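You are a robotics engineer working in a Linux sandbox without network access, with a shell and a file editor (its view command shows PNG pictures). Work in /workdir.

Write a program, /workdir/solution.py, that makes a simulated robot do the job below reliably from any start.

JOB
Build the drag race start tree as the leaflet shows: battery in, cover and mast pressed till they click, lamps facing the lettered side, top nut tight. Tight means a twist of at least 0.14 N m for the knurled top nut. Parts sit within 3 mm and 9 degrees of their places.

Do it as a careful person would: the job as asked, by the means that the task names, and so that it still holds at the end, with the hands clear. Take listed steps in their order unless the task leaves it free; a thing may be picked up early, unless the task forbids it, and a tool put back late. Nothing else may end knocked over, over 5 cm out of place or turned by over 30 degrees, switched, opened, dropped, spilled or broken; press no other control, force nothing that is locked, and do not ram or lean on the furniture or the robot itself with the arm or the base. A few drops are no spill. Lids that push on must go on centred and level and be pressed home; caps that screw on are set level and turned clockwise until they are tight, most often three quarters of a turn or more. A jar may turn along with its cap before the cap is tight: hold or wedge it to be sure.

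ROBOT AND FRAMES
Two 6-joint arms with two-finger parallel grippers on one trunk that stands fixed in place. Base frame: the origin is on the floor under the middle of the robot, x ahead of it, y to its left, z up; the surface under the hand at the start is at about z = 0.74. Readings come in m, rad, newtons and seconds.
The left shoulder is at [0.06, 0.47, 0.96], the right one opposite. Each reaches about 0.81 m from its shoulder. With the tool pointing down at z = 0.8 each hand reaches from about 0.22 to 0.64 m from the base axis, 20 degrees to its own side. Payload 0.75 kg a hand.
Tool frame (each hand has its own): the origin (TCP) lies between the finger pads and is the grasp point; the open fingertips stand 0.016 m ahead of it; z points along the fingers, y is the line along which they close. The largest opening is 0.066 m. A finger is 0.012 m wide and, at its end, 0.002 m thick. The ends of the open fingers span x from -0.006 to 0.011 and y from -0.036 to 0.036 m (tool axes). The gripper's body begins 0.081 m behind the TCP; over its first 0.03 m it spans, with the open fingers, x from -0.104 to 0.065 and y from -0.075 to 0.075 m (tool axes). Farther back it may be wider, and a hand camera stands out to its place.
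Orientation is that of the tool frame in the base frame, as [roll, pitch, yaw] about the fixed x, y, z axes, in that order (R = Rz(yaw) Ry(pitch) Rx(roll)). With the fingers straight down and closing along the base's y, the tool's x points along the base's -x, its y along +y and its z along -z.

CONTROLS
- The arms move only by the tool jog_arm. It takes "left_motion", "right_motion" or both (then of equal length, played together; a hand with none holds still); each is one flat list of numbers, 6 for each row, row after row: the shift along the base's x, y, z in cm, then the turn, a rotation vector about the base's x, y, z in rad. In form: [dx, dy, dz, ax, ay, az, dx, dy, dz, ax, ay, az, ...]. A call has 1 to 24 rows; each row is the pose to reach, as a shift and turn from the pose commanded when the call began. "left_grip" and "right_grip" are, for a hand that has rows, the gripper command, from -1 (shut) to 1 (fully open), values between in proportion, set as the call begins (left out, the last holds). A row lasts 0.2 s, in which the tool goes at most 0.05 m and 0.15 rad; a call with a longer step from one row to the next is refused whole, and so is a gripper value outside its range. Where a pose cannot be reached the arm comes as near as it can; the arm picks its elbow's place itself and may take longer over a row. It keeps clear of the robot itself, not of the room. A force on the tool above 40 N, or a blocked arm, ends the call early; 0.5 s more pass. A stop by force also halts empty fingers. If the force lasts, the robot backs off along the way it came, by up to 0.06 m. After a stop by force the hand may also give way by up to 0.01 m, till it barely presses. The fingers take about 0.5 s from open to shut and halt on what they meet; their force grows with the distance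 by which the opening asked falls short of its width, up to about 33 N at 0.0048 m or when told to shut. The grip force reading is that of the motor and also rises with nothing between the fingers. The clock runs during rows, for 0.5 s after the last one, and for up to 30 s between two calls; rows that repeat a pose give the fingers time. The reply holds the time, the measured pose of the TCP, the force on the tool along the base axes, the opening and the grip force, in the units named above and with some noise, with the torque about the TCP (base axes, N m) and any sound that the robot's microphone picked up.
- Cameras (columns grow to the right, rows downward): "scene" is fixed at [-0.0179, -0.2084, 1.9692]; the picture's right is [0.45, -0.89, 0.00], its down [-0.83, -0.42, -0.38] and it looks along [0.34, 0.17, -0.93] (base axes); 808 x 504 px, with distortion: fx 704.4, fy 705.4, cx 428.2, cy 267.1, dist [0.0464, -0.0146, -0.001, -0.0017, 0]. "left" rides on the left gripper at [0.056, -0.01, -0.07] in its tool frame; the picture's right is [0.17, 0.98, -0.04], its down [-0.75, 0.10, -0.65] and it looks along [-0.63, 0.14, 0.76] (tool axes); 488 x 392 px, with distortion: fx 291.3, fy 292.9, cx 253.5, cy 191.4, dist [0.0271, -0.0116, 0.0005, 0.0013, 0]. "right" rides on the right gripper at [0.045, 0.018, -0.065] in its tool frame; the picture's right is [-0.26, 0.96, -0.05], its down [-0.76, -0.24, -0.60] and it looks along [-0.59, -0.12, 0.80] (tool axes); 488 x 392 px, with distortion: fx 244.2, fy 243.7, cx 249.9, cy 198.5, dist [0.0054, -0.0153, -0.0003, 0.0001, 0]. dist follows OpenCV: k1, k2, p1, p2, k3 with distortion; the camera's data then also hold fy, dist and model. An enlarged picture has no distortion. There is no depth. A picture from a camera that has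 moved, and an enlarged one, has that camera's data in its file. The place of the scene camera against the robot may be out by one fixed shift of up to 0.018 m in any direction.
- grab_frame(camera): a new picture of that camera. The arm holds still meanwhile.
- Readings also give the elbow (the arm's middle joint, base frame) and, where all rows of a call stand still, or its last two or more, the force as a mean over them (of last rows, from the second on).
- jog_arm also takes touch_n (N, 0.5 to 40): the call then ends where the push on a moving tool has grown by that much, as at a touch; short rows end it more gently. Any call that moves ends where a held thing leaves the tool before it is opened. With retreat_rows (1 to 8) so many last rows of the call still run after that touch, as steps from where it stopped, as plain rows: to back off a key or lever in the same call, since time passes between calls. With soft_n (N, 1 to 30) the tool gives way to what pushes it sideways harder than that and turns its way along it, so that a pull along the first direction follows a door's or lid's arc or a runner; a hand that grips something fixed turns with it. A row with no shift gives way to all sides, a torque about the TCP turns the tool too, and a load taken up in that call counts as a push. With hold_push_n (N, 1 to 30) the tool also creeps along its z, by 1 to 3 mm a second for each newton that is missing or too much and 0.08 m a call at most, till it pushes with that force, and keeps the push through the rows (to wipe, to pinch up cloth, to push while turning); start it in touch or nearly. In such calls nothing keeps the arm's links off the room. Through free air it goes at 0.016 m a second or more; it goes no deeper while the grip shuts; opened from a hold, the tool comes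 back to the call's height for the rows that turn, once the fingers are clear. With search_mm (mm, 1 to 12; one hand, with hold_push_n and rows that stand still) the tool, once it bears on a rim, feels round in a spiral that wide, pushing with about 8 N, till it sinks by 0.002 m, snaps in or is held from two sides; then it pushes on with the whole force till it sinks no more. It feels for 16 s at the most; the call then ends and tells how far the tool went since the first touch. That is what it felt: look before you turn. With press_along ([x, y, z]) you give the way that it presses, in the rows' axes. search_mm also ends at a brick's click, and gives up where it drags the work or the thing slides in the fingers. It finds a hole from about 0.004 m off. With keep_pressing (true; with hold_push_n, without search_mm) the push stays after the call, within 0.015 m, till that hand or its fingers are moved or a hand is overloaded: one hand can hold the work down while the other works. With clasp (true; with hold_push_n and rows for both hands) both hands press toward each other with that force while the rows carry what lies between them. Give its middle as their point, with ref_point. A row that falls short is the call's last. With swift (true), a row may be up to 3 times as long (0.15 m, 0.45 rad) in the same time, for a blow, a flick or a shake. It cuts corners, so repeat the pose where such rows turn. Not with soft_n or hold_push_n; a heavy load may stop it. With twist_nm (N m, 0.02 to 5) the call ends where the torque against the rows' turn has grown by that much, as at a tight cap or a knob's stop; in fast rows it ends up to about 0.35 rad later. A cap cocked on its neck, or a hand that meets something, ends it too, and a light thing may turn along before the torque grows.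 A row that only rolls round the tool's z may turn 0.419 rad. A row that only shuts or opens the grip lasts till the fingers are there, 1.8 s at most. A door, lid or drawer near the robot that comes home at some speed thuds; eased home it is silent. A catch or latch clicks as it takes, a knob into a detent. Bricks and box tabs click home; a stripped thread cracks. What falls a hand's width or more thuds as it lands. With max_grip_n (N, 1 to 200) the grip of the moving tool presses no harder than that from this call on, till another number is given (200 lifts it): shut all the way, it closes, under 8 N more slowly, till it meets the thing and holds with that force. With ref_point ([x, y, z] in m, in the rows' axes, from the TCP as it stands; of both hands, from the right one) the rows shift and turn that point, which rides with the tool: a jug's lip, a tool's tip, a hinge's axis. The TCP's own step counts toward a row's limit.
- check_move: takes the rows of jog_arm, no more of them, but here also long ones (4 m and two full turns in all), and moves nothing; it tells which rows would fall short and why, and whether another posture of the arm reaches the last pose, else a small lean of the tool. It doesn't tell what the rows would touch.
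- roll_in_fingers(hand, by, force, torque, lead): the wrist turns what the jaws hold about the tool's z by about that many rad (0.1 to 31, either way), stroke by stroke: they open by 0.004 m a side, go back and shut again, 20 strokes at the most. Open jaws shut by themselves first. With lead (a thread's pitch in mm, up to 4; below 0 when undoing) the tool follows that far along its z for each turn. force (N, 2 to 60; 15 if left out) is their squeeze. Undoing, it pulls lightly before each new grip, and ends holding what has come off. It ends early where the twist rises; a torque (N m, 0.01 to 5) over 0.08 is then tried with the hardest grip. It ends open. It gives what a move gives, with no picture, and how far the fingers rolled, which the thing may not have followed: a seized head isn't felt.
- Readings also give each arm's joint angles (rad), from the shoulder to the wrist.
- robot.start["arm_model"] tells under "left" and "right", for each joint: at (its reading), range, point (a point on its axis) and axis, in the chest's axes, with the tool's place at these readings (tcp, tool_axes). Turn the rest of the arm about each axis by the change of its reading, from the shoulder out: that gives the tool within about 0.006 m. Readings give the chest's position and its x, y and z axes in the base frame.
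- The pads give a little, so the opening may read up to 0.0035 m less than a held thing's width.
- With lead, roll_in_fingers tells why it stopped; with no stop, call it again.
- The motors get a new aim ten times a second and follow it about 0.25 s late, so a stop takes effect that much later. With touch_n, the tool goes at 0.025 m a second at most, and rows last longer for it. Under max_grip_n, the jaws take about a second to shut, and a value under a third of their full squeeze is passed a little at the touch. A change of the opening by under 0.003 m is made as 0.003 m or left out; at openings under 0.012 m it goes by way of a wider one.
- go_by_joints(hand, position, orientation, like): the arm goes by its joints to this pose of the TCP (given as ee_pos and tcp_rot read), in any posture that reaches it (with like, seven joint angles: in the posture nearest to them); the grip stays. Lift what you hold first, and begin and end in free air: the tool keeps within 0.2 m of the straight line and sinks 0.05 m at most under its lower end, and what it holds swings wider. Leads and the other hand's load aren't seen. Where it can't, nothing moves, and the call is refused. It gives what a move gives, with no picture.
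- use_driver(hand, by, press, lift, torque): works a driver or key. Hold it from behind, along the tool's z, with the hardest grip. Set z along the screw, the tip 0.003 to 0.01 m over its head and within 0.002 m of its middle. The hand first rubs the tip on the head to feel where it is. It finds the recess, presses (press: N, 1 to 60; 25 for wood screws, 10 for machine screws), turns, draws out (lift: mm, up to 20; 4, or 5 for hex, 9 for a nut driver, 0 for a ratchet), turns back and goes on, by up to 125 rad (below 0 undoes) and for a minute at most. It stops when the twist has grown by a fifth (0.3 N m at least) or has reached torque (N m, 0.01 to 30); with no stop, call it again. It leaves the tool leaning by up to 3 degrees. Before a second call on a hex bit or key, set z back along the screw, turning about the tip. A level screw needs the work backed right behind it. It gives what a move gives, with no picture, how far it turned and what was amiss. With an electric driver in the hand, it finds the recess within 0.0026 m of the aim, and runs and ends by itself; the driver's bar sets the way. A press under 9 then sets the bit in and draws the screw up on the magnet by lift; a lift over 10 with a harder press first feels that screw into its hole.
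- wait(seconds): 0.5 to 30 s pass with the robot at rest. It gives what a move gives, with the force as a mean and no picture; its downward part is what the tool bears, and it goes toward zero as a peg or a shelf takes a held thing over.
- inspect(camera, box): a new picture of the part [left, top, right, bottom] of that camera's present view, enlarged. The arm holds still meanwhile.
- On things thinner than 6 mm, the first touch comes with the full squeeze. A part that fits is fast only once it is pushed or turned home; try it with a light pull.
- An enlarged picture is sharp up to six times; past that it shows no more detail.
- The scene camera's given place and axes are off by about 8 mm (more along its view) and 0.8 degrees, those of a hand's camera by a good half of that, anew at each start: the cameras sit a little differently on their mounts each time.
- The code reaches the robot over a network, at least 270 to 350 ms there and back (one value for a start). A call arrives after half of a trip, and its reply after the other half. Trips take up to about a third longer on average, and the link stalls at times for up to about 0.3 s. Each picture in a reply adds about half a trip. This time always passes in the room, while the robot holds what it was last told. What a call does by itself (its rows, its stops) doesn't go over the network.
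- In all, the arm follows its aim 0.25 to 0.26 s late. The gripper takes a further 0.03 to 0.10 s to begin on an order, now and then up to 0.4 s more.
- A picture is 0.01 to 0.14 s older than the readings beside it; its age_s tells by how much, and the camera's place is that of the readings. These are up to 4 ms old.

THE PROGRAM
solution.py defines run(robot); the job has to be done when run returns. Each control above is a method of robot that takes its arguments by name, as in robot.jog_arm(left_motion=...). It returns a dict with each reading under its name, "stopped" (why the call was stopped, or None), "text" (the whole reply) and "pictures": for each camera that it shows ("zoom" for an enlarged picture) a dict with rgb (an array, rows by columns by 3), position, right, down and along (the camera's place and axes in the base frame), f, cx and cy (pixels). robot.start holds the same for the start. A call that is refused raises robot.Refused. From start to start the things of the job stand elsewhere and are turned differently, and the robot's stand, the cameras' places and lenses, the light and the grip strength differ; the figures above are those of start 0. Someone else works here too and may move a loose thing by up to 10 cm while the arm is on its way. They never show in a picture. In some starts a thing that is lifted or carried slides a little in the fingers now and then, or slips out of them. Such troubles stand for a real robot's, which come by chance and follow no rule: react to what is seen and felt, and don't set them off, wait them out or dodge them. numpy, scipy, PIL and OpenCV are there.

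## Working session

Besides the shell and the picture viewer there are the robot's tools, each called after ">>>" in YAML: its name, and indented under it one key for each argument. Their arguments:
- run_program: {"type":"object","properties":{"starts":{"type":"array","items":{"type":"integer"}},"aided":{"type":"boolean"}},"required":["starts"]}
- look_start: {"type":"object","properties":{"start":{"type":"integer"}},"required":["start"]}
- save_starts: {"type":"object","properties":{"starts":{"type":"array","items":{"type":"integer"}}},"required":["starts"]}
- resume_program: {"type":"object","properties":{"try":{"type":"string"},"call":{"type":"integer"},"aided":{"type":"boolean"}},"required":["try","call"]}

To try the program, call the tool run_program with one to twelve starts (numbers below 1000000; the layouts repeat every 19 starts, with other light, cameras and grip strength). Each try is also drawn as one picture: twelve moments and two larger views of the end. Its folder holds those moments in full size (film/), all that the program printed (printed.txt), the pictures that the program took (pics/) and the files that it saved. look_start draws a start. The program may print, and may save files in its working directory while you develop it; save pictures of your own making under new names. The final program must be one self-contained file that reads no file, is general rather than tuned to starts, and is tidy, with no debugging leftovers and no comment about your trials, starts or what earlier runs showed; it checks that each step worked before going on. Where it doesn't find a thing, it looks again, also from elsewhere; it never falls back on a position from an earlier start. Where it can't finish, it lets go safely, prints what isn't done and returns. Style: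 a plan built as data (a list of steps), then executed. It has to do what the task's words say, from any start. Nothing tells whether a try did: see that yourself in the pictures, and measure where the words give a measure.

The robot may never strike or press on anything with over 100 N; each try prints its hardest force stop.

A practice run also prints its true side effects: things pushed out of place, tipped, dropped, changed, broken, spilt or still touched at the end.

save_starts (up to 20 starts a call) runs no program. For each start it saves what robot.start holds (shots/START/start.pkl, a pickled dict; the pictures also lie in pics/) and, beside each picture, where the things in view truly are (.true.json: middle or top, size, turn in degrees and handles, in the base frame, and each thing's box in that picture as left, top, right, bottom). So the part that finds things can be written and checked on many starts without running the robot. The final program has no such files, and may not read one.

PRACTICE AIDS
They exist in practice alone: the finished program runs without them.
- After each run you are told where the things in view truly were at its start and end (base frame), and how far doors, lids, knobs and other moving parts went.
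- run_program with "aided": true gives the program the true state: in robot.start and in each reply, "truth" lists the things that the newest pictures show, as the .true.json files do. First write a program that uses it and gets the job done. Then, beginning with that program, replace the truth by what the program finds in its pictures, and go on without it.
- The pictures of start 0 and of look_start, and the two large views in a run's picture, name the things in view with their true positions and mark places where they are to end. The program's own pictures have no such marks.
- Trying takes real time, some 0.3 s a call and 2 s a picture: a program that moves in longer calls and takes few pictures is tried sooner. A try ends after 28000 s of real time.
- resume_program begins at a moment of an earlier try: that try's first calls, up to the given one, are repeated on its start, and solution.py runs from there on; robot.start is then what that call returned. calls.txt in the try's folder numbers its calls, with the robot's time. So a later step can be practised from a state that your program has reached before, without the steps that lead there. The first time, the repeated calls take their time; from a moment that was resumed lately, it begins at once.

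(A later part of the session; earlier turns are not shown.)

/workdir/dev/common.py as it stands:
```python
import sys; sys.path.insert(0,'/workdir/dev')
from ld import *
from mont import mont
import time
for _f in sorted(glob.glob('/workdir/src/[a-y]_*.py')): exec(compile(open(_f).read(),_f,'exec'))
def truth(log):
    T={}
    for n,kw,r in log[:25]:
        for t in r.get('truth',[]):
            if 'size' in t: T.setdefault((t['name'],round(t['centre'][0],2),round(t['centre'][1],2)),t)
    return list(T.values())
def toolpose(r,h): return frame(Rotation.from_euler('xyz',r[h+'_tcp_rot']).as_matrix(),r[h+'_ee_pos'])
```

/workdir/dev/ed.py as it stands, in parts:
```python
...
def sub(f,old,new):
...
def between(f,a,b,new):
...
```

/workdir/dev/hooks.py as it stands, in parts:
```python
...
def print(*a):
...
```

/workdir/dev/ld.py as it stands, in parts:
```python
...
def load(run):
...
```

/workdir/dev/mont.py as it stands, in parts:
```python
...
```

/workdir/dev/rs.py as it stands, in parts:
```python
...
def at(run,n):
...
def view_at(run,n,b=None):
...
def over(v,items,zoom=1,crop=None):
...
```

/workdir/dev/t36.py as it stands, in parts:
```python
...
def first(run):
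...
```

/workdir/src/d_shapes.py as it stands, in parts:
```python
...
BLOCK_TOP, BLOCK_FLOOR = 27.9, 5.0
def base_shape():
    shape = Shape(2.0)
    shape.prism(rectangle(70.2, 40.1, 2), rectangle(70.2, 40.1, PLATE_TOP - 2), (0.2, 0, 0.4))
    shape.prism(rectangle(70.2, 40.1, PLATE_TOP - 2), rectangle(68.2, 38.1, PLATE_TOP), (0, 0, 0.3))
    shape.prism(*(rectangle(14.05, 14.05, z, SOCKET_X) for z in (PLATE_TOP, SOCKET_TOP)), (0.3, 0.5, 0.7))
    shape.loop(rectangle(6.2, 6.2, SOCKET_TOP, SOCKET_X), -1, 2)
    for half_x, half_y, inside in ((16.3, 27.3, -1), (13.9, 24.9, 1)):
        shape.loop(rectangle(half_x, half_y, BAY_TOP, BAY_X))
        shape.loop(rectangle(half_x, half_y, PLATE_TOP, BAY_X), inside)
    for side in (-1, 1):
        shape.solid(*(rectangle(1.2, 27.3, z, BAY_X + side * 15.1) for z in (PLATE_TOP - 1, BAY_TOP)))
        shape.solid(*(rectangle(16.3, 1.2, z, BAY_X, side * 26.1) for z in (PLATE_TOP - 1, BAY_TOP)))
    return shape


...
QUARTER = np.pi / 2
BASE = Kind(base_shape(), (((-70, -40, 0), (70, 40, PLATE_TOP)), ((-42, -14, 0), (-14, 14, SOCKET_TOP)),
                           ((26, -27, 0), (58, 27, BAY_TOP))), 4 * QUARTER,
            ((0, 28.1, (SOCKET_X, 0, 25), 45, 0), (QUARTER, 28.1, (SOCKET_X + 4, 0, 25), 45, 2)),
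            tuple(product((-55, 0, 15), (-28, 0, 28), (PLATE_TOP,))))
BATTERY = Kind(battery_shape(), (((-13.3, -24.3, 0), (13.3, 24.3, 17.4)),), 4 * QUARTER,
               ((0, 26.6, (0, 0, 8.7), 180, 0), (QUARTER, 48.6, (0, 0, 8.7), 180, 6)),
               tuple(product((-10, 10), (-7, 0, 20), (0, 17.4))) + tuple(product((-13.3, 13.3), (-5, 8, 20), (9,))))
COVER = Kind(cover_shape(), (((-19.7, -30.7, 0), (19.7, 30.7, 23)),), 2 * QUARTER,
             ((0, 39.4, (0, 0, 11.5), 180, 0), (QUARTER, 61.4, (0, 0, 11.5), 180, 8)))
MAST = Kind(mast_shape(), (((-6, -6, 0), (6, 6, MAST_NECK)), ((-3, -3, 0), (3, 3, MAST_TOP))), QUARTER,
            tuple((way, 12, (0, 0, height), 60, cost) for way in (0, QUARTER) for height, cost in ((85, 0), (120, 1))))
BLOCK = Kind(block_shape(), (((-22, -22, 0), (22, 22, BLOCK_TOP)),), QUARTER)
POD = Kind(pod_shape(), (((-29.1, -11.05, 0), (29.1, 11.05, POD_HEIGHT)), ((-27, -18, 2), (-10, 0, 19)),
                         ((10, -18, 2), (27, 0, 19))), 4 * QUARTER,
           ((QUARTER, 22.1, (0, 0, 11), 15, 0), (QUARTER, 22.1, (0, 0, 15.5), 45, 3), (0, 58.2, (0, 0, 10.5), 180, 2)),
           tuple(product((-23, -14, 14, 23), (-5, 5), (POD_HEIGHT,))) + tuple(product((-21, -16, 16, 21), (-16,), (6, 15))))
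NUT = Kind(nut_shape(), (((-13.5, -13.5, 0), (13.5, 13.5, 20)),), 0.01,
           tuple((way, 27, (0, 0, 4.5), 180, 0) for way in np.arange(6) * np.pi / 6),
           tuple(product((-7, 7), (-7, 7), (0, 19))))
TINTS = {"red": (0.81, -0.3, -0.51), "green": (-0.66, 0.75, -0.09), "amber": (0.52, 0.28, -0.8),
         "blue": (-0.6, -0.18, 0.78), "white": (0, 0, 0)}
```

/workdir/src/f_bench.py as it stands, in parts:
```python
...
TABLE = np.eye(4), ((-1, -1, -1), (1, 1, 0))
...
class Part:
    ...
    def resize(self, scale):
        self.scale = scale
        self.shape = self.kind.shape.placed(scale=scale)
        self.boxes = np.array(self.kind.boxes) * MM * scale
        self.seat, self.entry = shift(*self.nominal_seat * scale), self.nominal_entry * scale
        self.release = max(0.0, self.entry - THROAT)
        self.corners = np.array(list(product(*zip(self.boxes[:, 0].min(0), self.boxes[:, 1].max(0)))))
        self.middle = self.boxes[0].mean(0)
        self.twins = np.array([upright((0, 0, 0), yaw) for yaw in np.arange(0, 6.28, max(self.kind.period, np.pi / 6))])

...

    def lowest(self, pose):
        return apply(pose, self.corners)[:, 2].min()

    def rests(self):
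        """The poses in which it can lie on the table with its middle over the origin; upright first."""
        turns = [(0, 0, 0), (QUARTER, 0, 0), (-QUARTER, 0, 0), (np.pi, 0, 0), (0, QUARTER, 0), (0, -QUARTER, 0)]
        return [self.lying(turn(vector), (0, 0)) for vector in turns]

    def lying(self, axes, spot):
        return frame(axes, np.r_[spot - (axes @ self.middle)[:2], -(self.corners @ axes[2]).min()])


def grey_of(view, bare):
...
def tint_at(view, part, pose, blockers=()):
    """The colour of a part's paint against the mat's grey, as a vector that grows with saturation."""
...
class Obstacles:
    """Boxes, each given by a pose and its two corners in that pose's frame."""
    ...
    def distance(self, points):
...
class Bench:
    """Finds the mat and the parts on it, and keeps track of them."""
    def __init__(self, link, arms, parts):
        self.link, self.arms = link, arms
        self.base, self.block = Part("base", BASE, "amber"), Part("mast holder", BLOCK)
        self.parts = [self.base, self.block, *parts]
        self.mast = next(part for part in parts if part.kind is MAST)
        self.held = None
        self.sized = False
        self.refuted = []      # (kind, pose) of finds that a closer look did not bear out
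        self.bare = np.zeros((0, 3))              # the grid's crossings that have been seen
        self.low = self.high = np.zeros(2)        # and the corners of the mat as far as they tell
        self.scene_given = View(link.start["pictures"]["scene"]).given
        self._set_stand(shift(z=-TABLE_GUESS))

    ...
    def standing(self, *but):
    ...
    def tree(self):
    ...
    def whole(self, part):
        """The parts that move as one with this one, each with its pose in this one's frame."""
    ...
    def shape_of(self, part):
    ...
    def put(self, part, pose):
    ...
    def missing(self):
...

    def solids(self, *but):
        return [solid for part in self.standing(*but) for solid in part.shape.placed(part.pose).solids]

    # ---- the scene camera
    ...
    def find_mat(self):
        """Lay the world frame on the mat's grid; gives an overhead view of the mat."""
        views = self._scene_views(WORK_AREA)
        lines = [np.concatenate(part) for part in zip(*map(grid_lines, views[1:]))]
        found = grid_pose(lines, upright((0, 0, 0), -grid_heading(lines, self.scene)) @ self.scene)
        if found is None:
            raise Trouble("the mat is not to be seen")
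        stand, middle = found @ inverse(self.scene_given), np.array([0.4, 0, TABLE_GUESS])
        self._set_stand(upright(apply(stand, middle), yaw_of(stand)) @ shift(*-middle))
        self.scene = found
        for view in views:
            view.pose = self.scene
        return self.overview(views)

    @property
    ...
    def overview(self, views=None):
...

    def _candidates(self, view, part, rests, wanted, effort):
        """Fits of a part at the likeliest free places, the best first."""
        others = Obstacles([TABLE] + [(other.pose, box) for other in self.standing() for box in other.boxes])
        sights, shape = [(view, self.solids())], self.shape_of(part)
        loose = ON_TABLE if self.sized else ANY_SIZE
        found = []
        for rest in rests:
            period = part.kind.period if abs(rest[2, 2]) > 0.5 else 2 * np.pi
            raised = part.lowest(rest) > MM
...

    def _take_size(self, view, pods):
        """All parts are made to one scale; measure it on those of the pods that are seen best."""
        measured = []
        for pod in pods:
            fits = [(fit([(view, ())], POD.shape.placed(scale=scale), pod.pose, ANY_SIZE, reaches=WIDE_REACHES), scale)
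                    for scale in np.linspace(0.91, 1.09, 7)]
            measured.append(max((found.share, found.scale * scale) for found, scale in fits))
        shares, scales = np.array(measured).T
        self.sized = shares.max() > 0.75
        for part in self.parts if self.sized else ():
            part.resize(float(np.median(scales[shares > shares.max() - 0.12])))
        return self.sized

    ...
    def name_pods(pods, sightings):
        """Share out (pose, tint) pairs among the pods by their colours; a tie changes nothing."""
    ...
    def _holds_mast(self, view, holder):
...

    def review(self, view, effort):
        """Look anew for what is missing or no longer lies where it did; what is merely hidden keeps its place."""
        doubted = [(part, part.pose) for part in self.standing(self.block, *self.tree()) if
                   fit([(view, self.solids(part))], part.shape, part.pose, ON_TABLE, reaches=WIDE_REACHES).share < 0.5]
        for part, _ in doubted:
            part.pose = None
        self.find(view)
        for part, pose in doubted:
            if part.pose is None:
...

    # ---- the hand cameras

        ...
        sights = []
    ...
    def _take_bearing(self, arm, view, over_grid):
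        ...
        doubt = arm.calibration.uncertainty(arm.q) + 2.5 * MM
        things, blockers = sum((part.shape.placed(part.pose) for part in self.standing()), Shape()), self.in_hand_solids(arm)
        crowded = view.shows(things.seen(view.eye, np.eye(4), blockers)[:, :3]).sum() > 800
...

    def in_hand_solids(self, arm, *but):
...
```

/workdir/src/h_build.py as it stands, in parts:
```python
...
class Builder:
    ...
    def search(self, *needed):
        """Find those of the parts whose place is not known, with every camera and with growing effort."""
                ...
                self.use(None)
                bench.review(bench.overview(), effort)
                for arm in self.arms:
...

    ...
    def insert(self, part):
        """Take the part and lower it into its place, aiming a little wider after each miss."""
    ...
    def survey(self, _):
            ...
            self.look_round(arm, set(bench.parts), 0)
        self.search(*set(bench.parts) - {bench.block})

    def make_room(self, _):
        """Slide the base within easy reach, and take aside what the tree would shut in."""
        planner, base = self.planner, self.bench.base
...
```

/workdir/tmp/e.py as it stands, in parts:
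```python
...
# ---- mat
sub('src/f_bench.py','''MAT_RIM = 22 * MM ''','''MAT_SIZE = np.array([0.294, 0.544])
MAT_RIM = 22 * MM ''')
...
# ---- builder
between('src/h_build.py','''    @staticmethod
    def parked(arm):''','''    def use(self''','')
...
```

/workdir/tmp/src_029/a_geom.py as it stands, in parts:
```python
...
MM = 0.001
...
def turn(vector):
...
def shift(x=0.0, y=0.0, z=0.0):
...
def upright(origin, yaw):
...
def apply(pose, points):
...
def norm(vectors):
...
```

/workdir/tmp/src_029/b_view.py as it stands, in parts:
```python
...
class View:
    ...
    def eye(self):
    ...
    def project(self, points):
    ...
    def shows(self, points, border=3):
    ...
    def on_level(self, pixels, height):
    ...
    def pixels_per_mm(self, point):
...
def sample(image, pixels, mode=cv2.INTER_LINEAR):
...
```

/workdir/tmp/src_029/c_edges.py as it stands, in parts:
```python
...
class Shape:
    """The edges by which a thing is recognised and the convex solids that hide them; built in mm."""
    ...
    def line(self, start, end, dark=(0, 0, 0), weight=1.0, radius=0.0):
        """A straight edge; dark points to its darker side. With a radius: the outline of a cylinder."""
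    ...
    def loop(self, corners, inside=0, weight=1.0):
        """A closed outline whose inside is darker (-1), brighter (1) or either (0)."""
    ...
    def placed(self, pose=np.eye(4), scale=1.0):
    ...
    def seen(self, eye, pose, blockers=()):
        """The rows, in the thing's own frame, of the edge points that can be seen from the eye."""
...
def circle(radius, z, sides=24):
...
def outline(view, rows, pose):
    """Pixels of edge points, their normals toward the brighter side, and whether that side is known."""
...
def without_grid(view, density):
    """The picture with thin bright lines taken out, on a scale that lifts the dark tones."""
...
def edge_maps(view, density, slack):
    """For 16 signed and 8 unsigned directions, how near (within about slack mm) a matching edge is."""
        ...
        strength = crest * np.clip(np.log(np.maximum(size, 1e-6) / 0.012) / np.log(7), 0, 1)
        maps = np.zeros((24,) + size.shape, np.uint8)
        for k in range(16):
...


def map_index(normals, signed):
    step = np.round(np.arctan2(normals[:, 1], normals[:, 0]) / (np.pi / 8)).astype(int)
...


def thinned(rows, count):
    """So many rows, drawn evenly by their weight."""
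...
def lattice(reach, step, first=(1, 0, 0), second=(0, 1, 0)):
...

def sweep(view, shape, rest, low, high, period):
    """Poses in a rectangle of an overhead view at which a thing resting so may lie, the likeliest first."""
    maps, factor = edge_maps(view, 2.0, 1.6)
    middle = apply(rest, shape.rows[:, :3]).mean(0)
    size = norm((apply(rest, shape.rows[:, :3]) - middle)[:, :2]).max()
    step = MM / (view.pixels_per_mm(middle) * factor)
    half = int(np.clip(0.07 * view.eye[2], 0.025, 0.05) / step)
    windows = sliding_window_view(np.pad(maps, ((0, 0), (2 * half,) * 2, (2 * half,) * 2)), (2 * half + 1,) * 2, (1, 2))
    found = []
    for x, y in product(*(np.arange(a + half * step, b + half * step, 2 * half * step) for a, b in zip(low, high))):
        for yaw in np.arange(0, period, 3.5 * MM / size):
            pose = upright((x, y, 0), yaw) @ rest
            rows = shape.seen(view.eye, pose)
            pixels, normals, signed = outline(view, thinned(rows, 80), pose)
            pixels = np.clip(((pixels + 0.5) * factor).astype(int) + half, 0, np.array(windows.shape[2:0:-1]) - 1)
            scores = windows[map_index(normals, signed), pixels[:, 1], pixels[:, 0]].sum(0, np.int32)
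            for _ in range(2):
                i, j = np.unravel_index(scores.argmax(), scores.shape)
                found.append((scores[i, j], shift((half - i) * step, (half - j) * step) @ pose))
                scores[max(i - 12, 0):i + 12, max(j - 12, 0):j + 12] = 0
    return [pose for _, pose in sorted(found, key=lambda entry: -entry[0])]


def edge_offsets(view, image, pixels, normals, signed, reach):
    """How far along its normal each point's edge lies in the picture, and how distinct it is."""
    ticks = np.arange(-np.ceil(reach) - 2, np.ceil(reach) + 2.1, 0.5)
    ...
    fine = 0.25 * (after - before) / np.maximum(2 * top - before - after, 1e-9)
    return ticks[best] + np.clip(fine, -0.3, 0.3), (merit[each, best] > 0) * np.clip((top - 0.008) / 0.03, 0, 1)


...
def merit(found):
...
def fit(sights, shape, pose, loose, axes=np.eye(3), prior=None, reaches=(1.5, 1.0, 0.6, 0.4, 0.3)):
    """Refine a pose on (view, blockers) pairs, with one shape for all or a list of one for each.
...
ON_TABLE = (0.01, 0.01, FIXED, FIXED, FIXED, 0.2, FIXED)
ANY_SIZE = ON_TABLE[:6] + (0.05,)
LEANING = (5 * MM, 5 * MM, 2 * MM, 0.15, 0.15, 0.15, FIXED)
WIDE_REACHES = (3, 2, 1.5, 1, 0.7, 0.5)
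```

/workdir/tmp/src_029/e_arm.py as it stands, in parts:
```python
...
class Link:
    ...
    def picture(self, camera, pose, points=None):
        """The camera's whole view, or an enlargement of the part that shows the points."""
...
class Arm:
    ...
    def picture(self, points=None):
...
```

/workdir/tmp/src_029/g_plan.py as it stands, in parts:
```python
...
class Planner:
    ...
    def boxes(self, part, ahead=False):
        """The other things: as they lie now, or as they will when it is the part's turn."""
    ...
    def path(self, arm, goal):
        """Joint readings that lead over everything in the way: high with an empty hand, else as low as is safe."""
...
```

View /workdir/tmp/a.png

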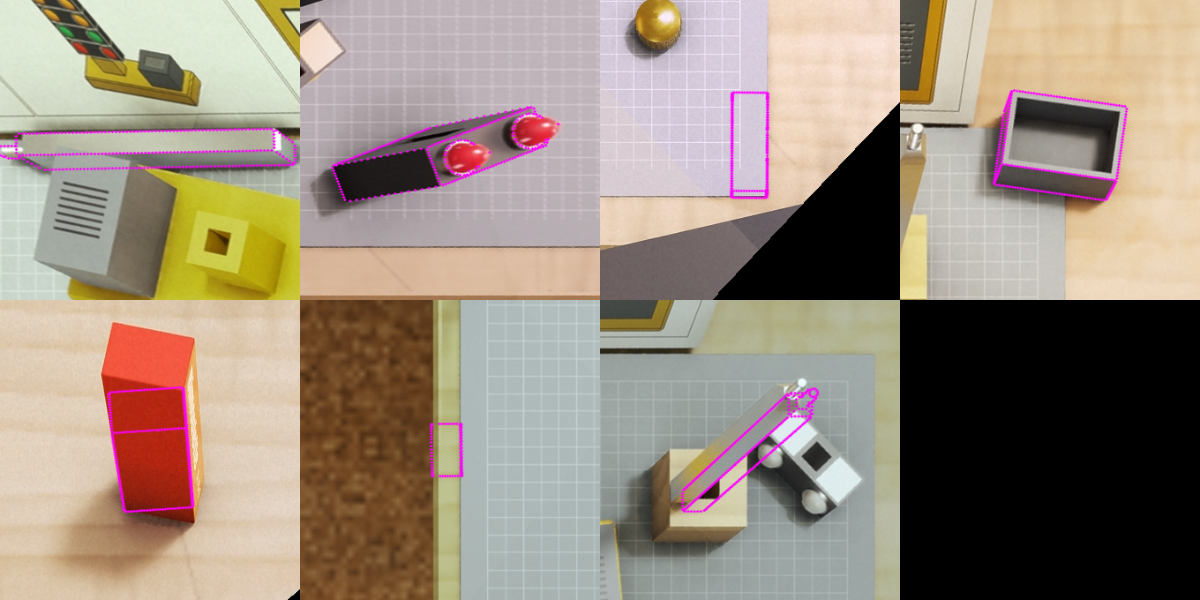

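```bash
cd /workdir && cat > dev/t44.py <<'E'
exec(open('/workdir/dev/rs.py').read())
ims=[]
for s,n,pos in ((215,249,[0.513,-0.311,0.761]),(221,83,[0.35,-0.37,0.76]),(221,234,[0.361,-0.38,0.772]),(230,219,[0.308,-0.153,0.769]),(214,536,[0.328,-0.041,0.75])):
    run='030_start%d'%s; b,plan=at(run,n); B=b.bench
    L=pickle.load(open(f'/workdir/runs/{run}/log.pkl','rb'))
    idx=[i for i in range(n+1) if L[i][0]=='inspect' and L[i][1]['camera']=='scene']; k=len(idx)-1
    while L[idx[k]][1]['box'][2]-L[idx[k]][1]['box'][0]<800: k-=1
    view=B.overview([view_at(run,i,b) for i in idx[k:]])
    ims.append(cv2.resize(over(view,[apply(B.stand,np.array([pos]))],crop=130),(280,280)))
cv2.imwrite('tmp/a.png',np.hstack(ims))
E
OMP_NUM_THREADS=1 python3 dev/t44.py; dev/tq 030_start221 50 220 | grep -v -e learn -e home_in -e "find:" -e SEARCH | cut -c1-110 | head -60
```

```text
[50] PRINT x: DROP battery [394. -280. 60.]
[51] PRINT lay the battery in its bay: dropped
[64] cand battery 
[64] cand battery 
[64] cand battery 
[68] cand battery 
[68] cand battery 
[70] cand battery 
[70] cand battery 
[72] cand battery 
[72] cand battery 
[78] cand battery 
[78] cand battery 
[80] cand battery 
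[80] cand battery 
[83] cand battery 
[83] cand battery 0.63/102
[83] PRINT lay the battery in its bay: no way was found to move the battery
[92] cand battery 
[92] cand battery 
[92] cand battery 
[96] cand battery 
[96] cand battery 
[98] cand battery 
[98] cand battery 
[100] cand battery 
[100] cand battery 
[106] cand battery 
[106] cand battery 
[108] cand battery 
[108] cand battery 
[111] cand battery 
[111] cand battery 
[121] cand battery 
[121] cand battery 
[121] cand battery 
[125] cand battery 
[125] cand battery 
[127] cand battery 
[127] cand battery 
[129] cand battery 
[129] cand battery 
[135] cand battery 
[135] cand battery 0.57/118
[135] PRINT lay the battery in its bay: no way was found to move the battery
[144] cand battery 
[144] cand battery 
[144] cand battery 
[148] cand battery 
[148] cand battery 
[150] cand battery 
[150] cand battery 
[152] cand battery 
[152] cand battery 
[158] cand battery 
[158] cand battery 
[160] cand battery 
[160] cand battery 
[163] cand battery 
[163] cand battery 
```

View /workdir/tmp/a.png

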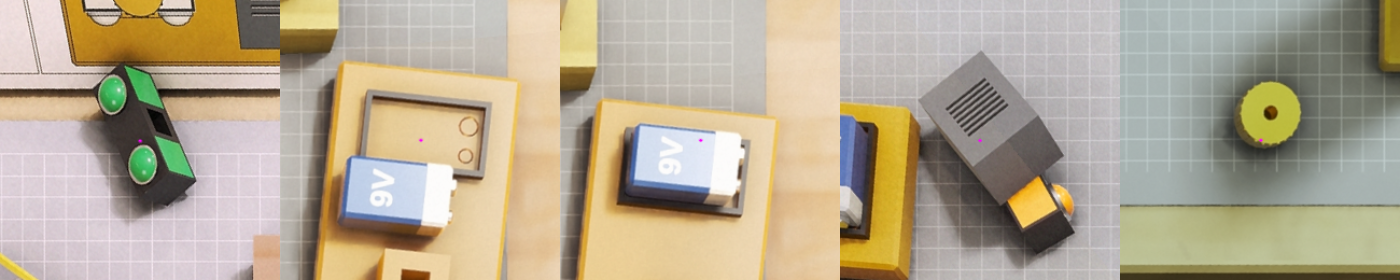

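```bash
cd /workdir && dev/tq 030_start221 164 212 | grep -v -e learn -e "find:" -e SEARCH -e "cand battery $"| cut -c1-110 | head -40; ls runs/030_start221/dbg*seat*; grep -h "SEAT battery" runs/029*/trace.txt runs/030*/trace.txt | sed 's/  */ /g'; python3 dev/mont.py tmp/a.png 2 1 $(ls runs/030_start221/dbg*held* | head -1) $(ls runs/030_start221/dbg*seat* | head -1)
```

```text
[186] cand battery 0.73/226
[186] PICK battery right w26 tilt0 cost2.5
[188] refit battery True 0.82/233 [-0.3 0.2 0. -0. 0. -0.]
[191] home_in 2 calls [0.3 -0.1 0.3 -0.1 -0.2 0.1]
[193] gripped w 26.4 29.9
[197] held battery 0.81/400 0.81/400 [0.6 -0.2 0.4 0.7 1.1 0.1]
[197] refit base True 0.83/597 [0.2 0. -0. -0. 0. 0.1]
[197] mouth 0.83/376 [-0. 0. -0.1]
[202] home_in 4 calls [-0.5 -0.1 0.2 -0.2 -0.1 -0.4]
[203] lower [-0.2 0.5 0.1 -0. -0.2 -0.5] F [-0.1 -1. 9.] w 26.4
[204] lower [0.2 0.7 0.1 0. -0.3 -0.5] F [-1.1 -2. 13.1] w 26.4
[205] press 6 [-0.4 0.5 -0.5 -0.1 -0.5 -0.3] F [0.2 -0.9 7.1] w 26.4
[210] refit base True 0.79/449 [0.1 0. -0. -0. 0. -0.1]
[210] SEAT battery 0.79/466 [0.6 0.5 1.4 -1.1 -0.6 0.1]
[210] ===== press the cover on till it clicks t=1134
[210] PICK cover right w39 tilt0 cost1.2
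runs/030_start221/dbg_0210_seat.jpg
[340] SEAT battery 0.74/429 [-0.2 -0.2 1.9 -0.8 -0.5 0.2]
[173] SEAT battery 0.78/465 [-0.2 -0.6 0.7 -0.6 1.2 -0.4]
[70] SEAT battery 0.83/466 [ 0.7 0.9 -0.8 -0.8 -0.4 -0.2]
[108] SEAT battery 0.85/466 [ 0.1 -0.4 -1.1 0.6 -2.9 -0.1]
[321] SEAT battery 0.88/391 [-1. -0.2 0.3 -0.2 -0.5 -0.1]
[173] SEAT battery 0.88/422 [-0. -0.1 0.5 -0.2 -1. -0.4]
[160] SEAT battery 0.85/429 [-1. 0.4 -0.7 -0.6 1.3 0. ]
[284] SEAT battery 0.82/422 [ 0.4 -0.2 0.7 -0.2 -0.5 -0.2]
[218] SEAT battery 0.77/469 [-0.2 0.3 -0.2 -0.3 0. 0.1]
[91] SEAT battery 0.85/465 [-0.5 0.7 0.4 -0.7 0.5 0.1]
[66] SEAT battery 0.84/423 [-1.1 0.9 0.3 1.2 -0.1 -0.2]
[74] SEAT battery 0.72/469 [-0.3 0.3 -0.1 0. -0.6 -0.1]
[99] SEAT battery 0.76/437 [-0.6 -0.6 0.2 0.1 -0.2 0.3]
[64] SEAT battery 0.80/466 [ 0.5 0.2 0.5 1.1 -0.8 -0.1]
[210] SEAT battery 0.79/466 [ 0.6 0.5 1.4 -1.1 -0.6 0.1]
[111] SEAT battery 0.84/471 [ 0.3 -0.3 0.1 -0. 0.1 0.1]
[192] SEAT battery 0.87/440 [-0.4 0.2 0.1 0.7 -0.5 -0.1]
```

View /workdir/tmp/a.png

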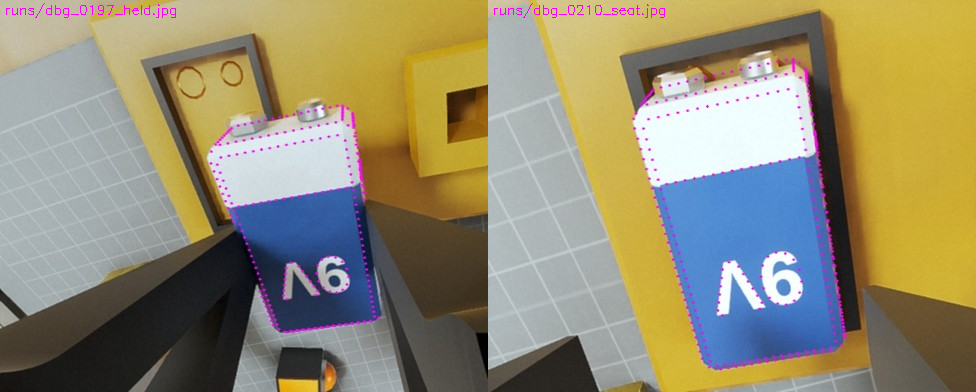

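```bash
cd /workdir && sed -n 1,54p src/b_view.py; sed -n 1,30p src/a_geom.py
```

```text
# ---------------------------------------------------------------- pictures and the mat's grid

GRID = 10 * MM


class View:
    """An undistorted picture with its camera's pose, as given and as best known."""

    def __init__(self, picture):
        self.rgb = np.ascontiguousarray(picture["rgb"]).astype(np.uint8)
        self.size = np.array(self.rgb.shape[1::-1])
        self.f = float(picture["f"])
        self.centre = np.array([picture["cx"], picture["cy"]], float) - 0.5
        self.lens = np.array([[self.f, 0, self.centre[0]], [0, self.f, self.centre[1]], [0, 0, 1]])
        axes = np.column_stack([picture[key] for key in ("right", "down", "along")])
        self.given = frame(Rotation.from_matrix(axes).as_matrix(), picture["position"])
        self.pose = self.given.copy()
        self.cache = {}

    @property
    def eye(self):
        return self.pose[:3, 3]

    def depth(self, points):
        return (np.asarray(points) - self.eye) @ self.pose[:3, 2]

    def project(self, points):
        local = (np.asarray(points) - self.eye) @ self.pose[:3, :3]
        return local[..., :2] / np.maximum(local[..., 2:], MM) * self.f + self.centre

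    def shows(self, points, border=3):
        pixels = self.project(points)
        return ((pixels > border) & (pixels < self.size - 1 - border)).all(-1) & (self.depth(points) > 0.02)

    def rays(self, pixels):
        pixels = np.asarray(pixels, float)
        return np.concatenate([(pixels - self.centre) / self.f, np.ones(pixels.shape[:-1] + (1,))], -1)

    def on_level(self, pixels, height):
        rays = self.rays(pixels) @ self.pose[:3, :3].T
        return self.eye + rays * (height - self.eye[2]) / np.minimum(rays[..., 2:], -0.05)

    def pixels_per_mm(self, point):
        return self.f * MM / max(float(self.depth(point)), 0.02)

    def colours(self, points):
        return sample(self.rgb, self.project(points)).astype(float)


def sample(image, pixels, mode=cv2.INTER_LINEAR):
    flat = np.asarray(pixels, np.float32).reshape(-1, pixels.shape[-2], 2)
    values = cv2.remap(image, flat, None, mode, borderMode=cv2.BORDER_REPLICATE)
    return values.reshape(pixels.shape[:-1] + image.shape[2:])
from dataclasses import dataclass, replace
from functools import lru_cache
from itertools import product
from typing import Callable

import cv2
import numpy as np
from numpy.lib.stride_tricks import sliding_window_view
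from scipy.optimize import linear_sum_assignment
from scipy.spatial import ConvexHull
from scipy.spatial.transform import Rotation

MM = 0.001
UP = np.array([0.0, 0.0, 1.0])
DOWN = np.diag([-1.0, 1.0, -1.0])


# ---------------------------------------------------------------- geometry

def turn(vector):
    return Rotation.from_rotvec(np.array(vector, float)).as_matrix()


def turn_of(matrix):
    return Rotation.from_matrix(matrix).as_rotvec()


def about_z(angle):
    return turn([0.0, 0.0, angle])
```

```bash
cd /workdir && python3 - <<'E'
import sys; sys.path.insert(0,'dev')
from ed import *
sub('src/a_geom.py','from dataclasses import dataclass, replace','from copy import copy\nfrom dataclasses import dataclass')
sub('src/b_view.py','''        self.cache = {}
''','''        self.telling = np.ones(self.size[::-1], np.float32)      # zero where an edge is known to be no part's
        self.cache = {}

    def masked(self, keep):
        other = copy(self)
        other.telling, other.cache = self.telling * keep, {"grey": self.cache["grey"]}
        return other

    def near(self, points, reach):
        """Which pixels lie within so many of the points' places in the picture."""
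        mask = np.zeros(self.size[::-1], np.uint8)
        mask[tuple(self.project(points[self.shows(points)]).round().astype(int).T[::-1])] = 1
        return cv2.dilate(mask, np.ones((2 * reach + 1,) * 2, np.uint8)) > 0
''')
sub('src/c_edges.py','''        maps = np.zeros((24,)''','''        strength *= cv2.resize(view.telling, size.shape[::-1], interpolation=cv2.INTER_AREA) > 0.7
        maps = np.zeros((24,)''')
sub('src/c_edges.py','''def map_index(''','''def new_edges(view, earlier):
    """Where the edges of an overhead view are not those of an earlier one from the same place."""
    now, then = (np.dstack(np.gradient(cv2.GaussianBlur(without_grid(one, 2.0), (0, 0), 1.2), axis=(0, 1)))
                 for one in (view, earlier))
    return cv2.blur(((now - then) ** 2 - 0.3 * now ** 2).sum(2), (3, 3)) > 0


def busiest(view, count):
    """The pixels round which an overhead view has the most edges."""
    maps, factor = edge_maps(view, 2.0, 1.6)
    crowd = cv2.GaussianBlur(maps.max(0).astype(np.float32) ** 2, (0, 0), 10)
    for _ in range(count):
        pixel = cv2.minMaxLoc(crowd)[3]
        cv2.circle(crowd, pixel, 35, 0, -1)
        yield np.array(pixel) / factor


def map_index(''')
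between('src/c_edges.py','''def sweep(''','''def edge_offsets''','''def sweep(view, shape, rest, low, high, period):
    """(Score, pose) pairs of a thing that rests so in a rectangle of an overhead view, the likeliest first."""
    maps, factor = edge_maps(view, 2.0, 1.6)
    middle = apply(rest, shape.rows[:, :3]).mean(0)
    size = norm((apply(rest, shape.rows[:, :3]) - middle)[:, :2]).max()
    step = MM / (view.pixels_per_mm(middle) * factor)
    half = int(np.clip(0.07 * view.eye[2], 0.025, 0.05) / step)
    windows = sliding_window_view(np.pad(maps, ((0, 0), (2 * half,) * 2, (2 * half,) * 2)), (2 * half + 1,) * 2, (1, 2))
    found = []
    ticks = [np.arange(0, b - a + step, 2 * half * step) for a, b in zip(low, high)]
    for x, y in product(*(tick + (a + b - tick[-1]) / 2 for tick, a, b in zip(ticks, low, high))):
        for yaw in np.arange(0, period, 3.5 * MM / size):
            pose = upright((x, y, 0), yaw) @ rest
            rows = shape.seen(view.eye, pose)
            pixels, normals, signed = outline(view, thinned(rows, 80), pose)
            pixels = np.clip(((pixels + 0.5) * factor).astype(int) + half, 0, np.array(windows.shape[2:0:-1]) - 1)
            scores = windows[map_index(normals, signed), pixels[:, 1], pixels[:, 0]].sum(0, np.int32)
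            for _ in range(2):
                i, j = np.unravel_index(scores.argmax(), scores.shape)
                found.append((scores[i, j], shift((half - i) * step, (half - j) * step) @ pose))
                scores[max(i - 12, 0):i + 12, max(j - 12, 0):j + 12] = 0
    return sorted(found, key=lambda entry: -entry[0])


''')
sub('src/c_edges.py','''    return ticks[best] + np.clip(fine, -0.3, 0.3), (merit[each, best] > 0) * np.clip((top - 0.008) / 0.03, 0, 1)
''','''    telling = (merit[each, best] > 0) * sample(view.telling, pixels + ticks[best, None] * normals)
    return ticks[best] + np.clip(fine, -0.3, 0.3), telling * np.clip((top - 0.008) / 0.03, 0, 1)
''')
sub('src/d_shapes.py','''    for side in (-1, 1):
        shape.line((0, 0, 3)''','''    shape.loop(circle(2.8, 0, 12), -1, 2)
    for side in (-1, 1):
        shape.line((0, 0, 3)''')
between('src/f_bench.py','''    def lowest(self''','''    def lying(''','''    def lowest(self, pose):
        return apply(pose, self.skin)[:, 2].min()

    def rests(self):
        """The poses in which it can lie on the table with its middle over the origin; upright first."""
        turns = [(0, 0, 0), (QUARTER, 0, 0), (np.pi, 0, 0), (0, QUARTER, 0), (-QUARTER, 0, 0), (0, -QUARTER, 0)]
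        return [self.lying(turn(vector), (0, 0)) for vector in turns[:{MAST: 2, NUT: 3, COVER: 4}.get(self.kind)]]

    def period(self, rest):
        return self.kind.period if abs(rest[2, 2]) > 0.99 else 2 * np.pi

''')
sub('src/f_bench.py','''        self.middle = self.boxes[0].mean(0)
''','''        self.middle, self.skin = self.boxes[0].mean(0), self.shape.rows[self.shape.rows[:, 10] == 0, :3]
''')
sub('src/f_bench.py','''        self.bare = np.zeros((0, 3))  ''','''        self.first_views = self.first_poses = None      # the scene camera's, and the parts' before the work
        self.bare = np.zeros((0, 3))  ''')
sub('src/f_bench.py','''            view.pose = self.scene
        return self.overview(views)''','''            view.pose = self.scene
        self.first_views = views
        return self.overview(views)''')
between('src/f_bench.py','''    def _candidates(self''','''    def _take_size''','''    def _ground(self):
        return Obstacles([TABLE] + [(other.pose, box) for other in self.standing() for box in other.boxes])

    def _believable(self, view, part, fits, least):
        """Those of the fits that may well be the part, each at a place of its own, the best first."""
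        ground, best = self._ground(), []
        for one in sorted(fits, key=merit, reverse=True):
            if (one.share > least and one.count > 30 and ground.distance(apply(one.pose, part.skin)).min() > -4 * MM
                    and (part.kind is POD or not part.tint or tint_at(view, part, one.pose) @ TINTS[part.tint] > 0.12)
                    and sum(kind is part.kind and norm((pose - one.pose)[:3, 3]) < 8 * MM for kind, pose in self.refuted) < 2
                    and all(norm(apply(one.pose - other.pose, part.middle)) > 0.02 for other in best)):
                best.append(one)
        return best

    def _candidates(self, view, part, rests, wanted, effort):
        """Fits of a part that rests on the table, at the likeliest free places."""
        ground, sights, shape = self._ground(), [(view, self.solids())], self.shape_of(part)
        found = []
        for rest in rests:
            tried = []
            for _, pose in sweep(view, part.shape, rest, *self.area, part.period(rest)):
                place = apply(pose, part.middle)
                if ground.distance(place) > 3 * MM and all(norm(place - other) > 0.018 for other in tried):
                    tried.append(place)
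                    found += [fit(sights, shape, upright(place, flip) @ shift(*-place) @ pose,
                                  ON_TABLE if self.sized else ANY_SIZE, reaches=WIDE_REACHES)
                              for flip in np.arange(0, part.period(rest) - 0.001, np.pi)]
                if len(tried) > wanted + 3:
                    break
        found = [one for one in found if one.pose[2, 2] > 0.9 or one.share > 0.72]
        return self._believable(view, part, found, 0.4 if len(self.whole(part)) > 1 else 0.65 - 0.05 * effort)

    def _fallen(self, view, part):
        """Fits of a part on any face, level or leaning, where the view shows something that is not accounted for."""
        ground, sights = self._ground(), [(view, self.solids())]
        strange = view.masked(~view.near(self.things().seen(view.eye, np.eye(4))[:, :3], 3))
        leans = [lean for lean in lattice(0.8, 0.27) if not lean[:2].all()]
        guesses = []
        for pixel, rest, lean in product(busiest(strange, 3), part.rests(), leans):
            rest = part.lying(turn(lean) @ rest[:3, :3], (0, 0))
            spot = view.on_level(pixel, apply(rest, part.middle)[2])[:2]
            score, pose = sweep(strange, part.shape, rest, spot, spot, part.period(rest))[0]
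            guesses.append((score * (1 if lean.any() else 1.15), pose, LEANING if lean.any() else ON_TABLE))
        found = []
        for _, pose, loose in sorted(guesses, key=lambda entry: -entry[0])[:24]:
            pose = fit([(view, ())], part.shape, pose, loose, reaches=WIDE_REACHES).pose
            sight = view.eye - apply(pose, part.middle)
            lifts = np.outer(np.arange(-0.02, 0.06, MM), sight / sight[2])
            free = ground.distance(apply(pose, part.skin) + lifts[:, None]).min(1) > -0.5 * MM
            for lift in lifts[1:][free[1:] > free[:-1]]:
                found.append(fit(sights, part.shape, shift(*lift) @ pose, loose))
                found[-1].share -= 0.06 * (loose is LEANING)
        return self._believable(view, part, found, 0.55)

    def find(self, view, effort=0, fallen=False):
        """Look for the missing parts: upright, with more effort on any face, or however they may have fallen."""
        for kind in (POD, BASE, COVER, BLOCK, BATTERY, NUT, MAST):
            wanted = [part for part in self.missing() if part.kind is kind]
            if wanted and kind is MAST and self.block.pose is not None and self._holds_mast(view, self.block.pose):
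                self.mast.pose = self.block.pose @ shift(z=BLOCK_FLOOR * MM * self.block.scale)
            elif wanted and (effort or kind is not MAST):
                self._find_kind(view, wanted, effort, fallen)

    def _find_kind(self, view, wanted, effort, fallen):
        part = wanted[0]
        found = self._candidates(view, part, part.rests()[:1], len(wanted), effort)
        if found and not self.sized and part.kind is POD and self._take_size(view, found):
            return self._find_kind(view, wanted, effort, fallen)
        if effort and part.kind not in (BASE, BLOCK) and (part.kind is NUT or sum(one.share > 0.8 for one in found) < len(wanted)):
            found += self._fallen(view, part) if fallen else self._candidates(view, part, part.rests()[1:], len(wanted), effort)
            found = self._believable(view, part, found, 0)
        if part.kind is BLOCK and not effort:
            found = [one for one in found if self._holds_mast(view, one.pose)]
        if found and part.kind is POD:
            self.name_pods(wanted, [(one.pose, tint_at(view, part, one.pose)) for one in found[:len(wanted)]])
        elif found:
            self.put(part, found[0].pose)

''')
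between('src/f_bench.py','''    def review(self''','''    # ---- the hand cameras''','''    def review(self, effort):
        """Look anew for what is missing or no longer lies where it did; what is merely hidden keeps its place."""
        view = self.overview()
        if self.first_poses:
            kit = np.vstack([apply(pose, part.skin) for part, pose in self.first_poses])
            view = view.masked(new_edges(view, self.overview(self.first_views)) | view.near(kit, 12))
        doubted = [(part, part.pose) for part in self.standing(self.block, *self.tree()) if
                   fit([(view, self.solids(part))], part.shape, part.pose, ON_TABLE, reaches=WIDE_REACHES).share < 0.5]
        for part, _ in doubted:
            part.pose = None
        if doubted:
            self.find(view)
        for part, pose in doubted:
            if part.pose is None:
                part.pose = pose
        self.find(view, effort, fallen=bool(self.first_poses))

''')
sub('src/f_bench.py','''    def solids(self, *but):
        return [solid for part in self.standing(*but) for solid in part.shape.placed(part.pose).solids]
''','''    def things(self, *but):
        return sum((part.shape.placed(part.pose) for part in self.standing(*but)), Shape())

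    def solids(self, *but):
        return self.things(*but).solids
''')
sub('src/f_bench.py','''things, blockers = sum((part.shape.placed(part.pose) for part in self.standing()), Shape()), self.in_hand_solids(arm)''','''things, blockers = self.things(), self.in_hand_solids(arm)''')
sub('src/h_build.py','bench.review(bench.overview(), effort)','bench.review(effort)')
sub('src/h_build.py','''        self.search(*set(bench.parts) - {bench.block})

''','''        self.search(*set(bench.parts) - {bench.block})
        bench.first_poses = [(part, part.pose) for part in bench.standing()]

''')
E
cat > dev/t43.py <<'E'
exec(open('/workdir/dev/rs.py').read())
ims=[]
_f=Bench._fallen
def f(s,v,p):
    r=_f(s,v,p); print('   fallen',' '.join('%.2f/%d'%(x.share,x.count) for x in r)); return r
Bench._fallen=f
for s,n,name in ((210,131,'mast'),(213,222,'red pod'),(215,249,'green pod'),(221,83,'battery'),(221,234,'cover'),(230,219,'cover'),(214,536,'nut'),(223,190,'mast'),(208,160,'mast'),(214,225,'red pod')):
    run='030_start%d'%s; b,plan=at(run,n); B=b.bench; p=[p for p in B.parts if p.name==name][0]
    L=pickle.load(open(f'/workdir/runs/{run}/log.pkl','rb'))
    idx=[i for i in range(n+1) if L[i][0]=='inspect' and L[i][1]['camera']=='scene']; whole=[k for k in range(len(idx)) if L[idx[k]][1]['box'][2]-L[idx[k]][1]['box'][0]>800]
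    B.first_views=[view_at(run,i,b) for i in idx[:whole[1]]]; B._scene_views=lambda _:[view_at(run,i,b) for i in idx[whole[-1]:]]
    B.first_poses=[(q,o.pose) for q,o in zip(B.parts,at(run,44)[0].bench.parts) if o.pose is not None]
    p.pose=None; B.refuted=[]; t=time.time(); B.review(1); view=B.overview()
    if p.pose is None: print(s,'not found'); continue
    print(s,name,np.round(p.place*1000),'up in part frame',p.pose[2,:3].round(2),'lowest %.1f'%(1000*p.lowest(p.pose)),'%.0fs'%(time.time()-t))
    pickle.dump(p.pose,open(f'/workdir/tmp/drop_{s}_{n}.pkl','wb'))
    im=over(view,[apply(p.pose,p.shape.seen(view.eye,p.pose)[:,:3])],crop=130); ims.append(cv2.resize(im,(260,260)))
ims+=[ims[0]*0]*(10-len(ims)); cv2.imwrite('tmp/a.png',np.vstack([np.hstack(ims[:5]),np.hstack(ims[5:])]))
E
OMP_NUM_THREADS=1 python3 dev/t43.py
```

```text
   fallen 0.67/282 0.62/272 0.59/290
210 mast [ 553. -133.   26.] up in part frame [0.06 0.96 0.29] lowest -0.5 8s
   fallen 0.72/137
213 red pod [296. -21.  12.] up in part frame [-0. -1.  0.] lowest -0.0 16s
   fallen 0.78/342
215 green pod [ 571. -199.   15.] up in part frame [-0.   -0.84  0.54] lowest 1.0 16s
   fallen 0.60/129
221 battery [ 394. -281.   33.] up in part frame [-0.14 -0.14 -0.98] lowest 19.5 10s
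   fallen 0.88/190
221 cover [ 560. -330.   12.] up in part frame [-0. -0. -1.] lowest -0.1 10s
   fallen 0.76/191 0.68/191
230 cover [ 323. -111.   35.] up in part frame [ 0.04  0.7  -0.72] lowest 6.9 12s
   fallen 0.93/88
214 nut [339.  -6.  10.] up in part frame [ 0.09  0.3  -0.95] lowest 0.1 6s
223 mast [ 481. -111.   76.] up in part frame [-0. -0.  1.] lowest 4.9 3s
   fallen 
208 not found
   fallen 0.88/321
214 red pod [ 347. -297.   11.] up in part frame [-0.  0.  1.] lowest -0.0 17s
```

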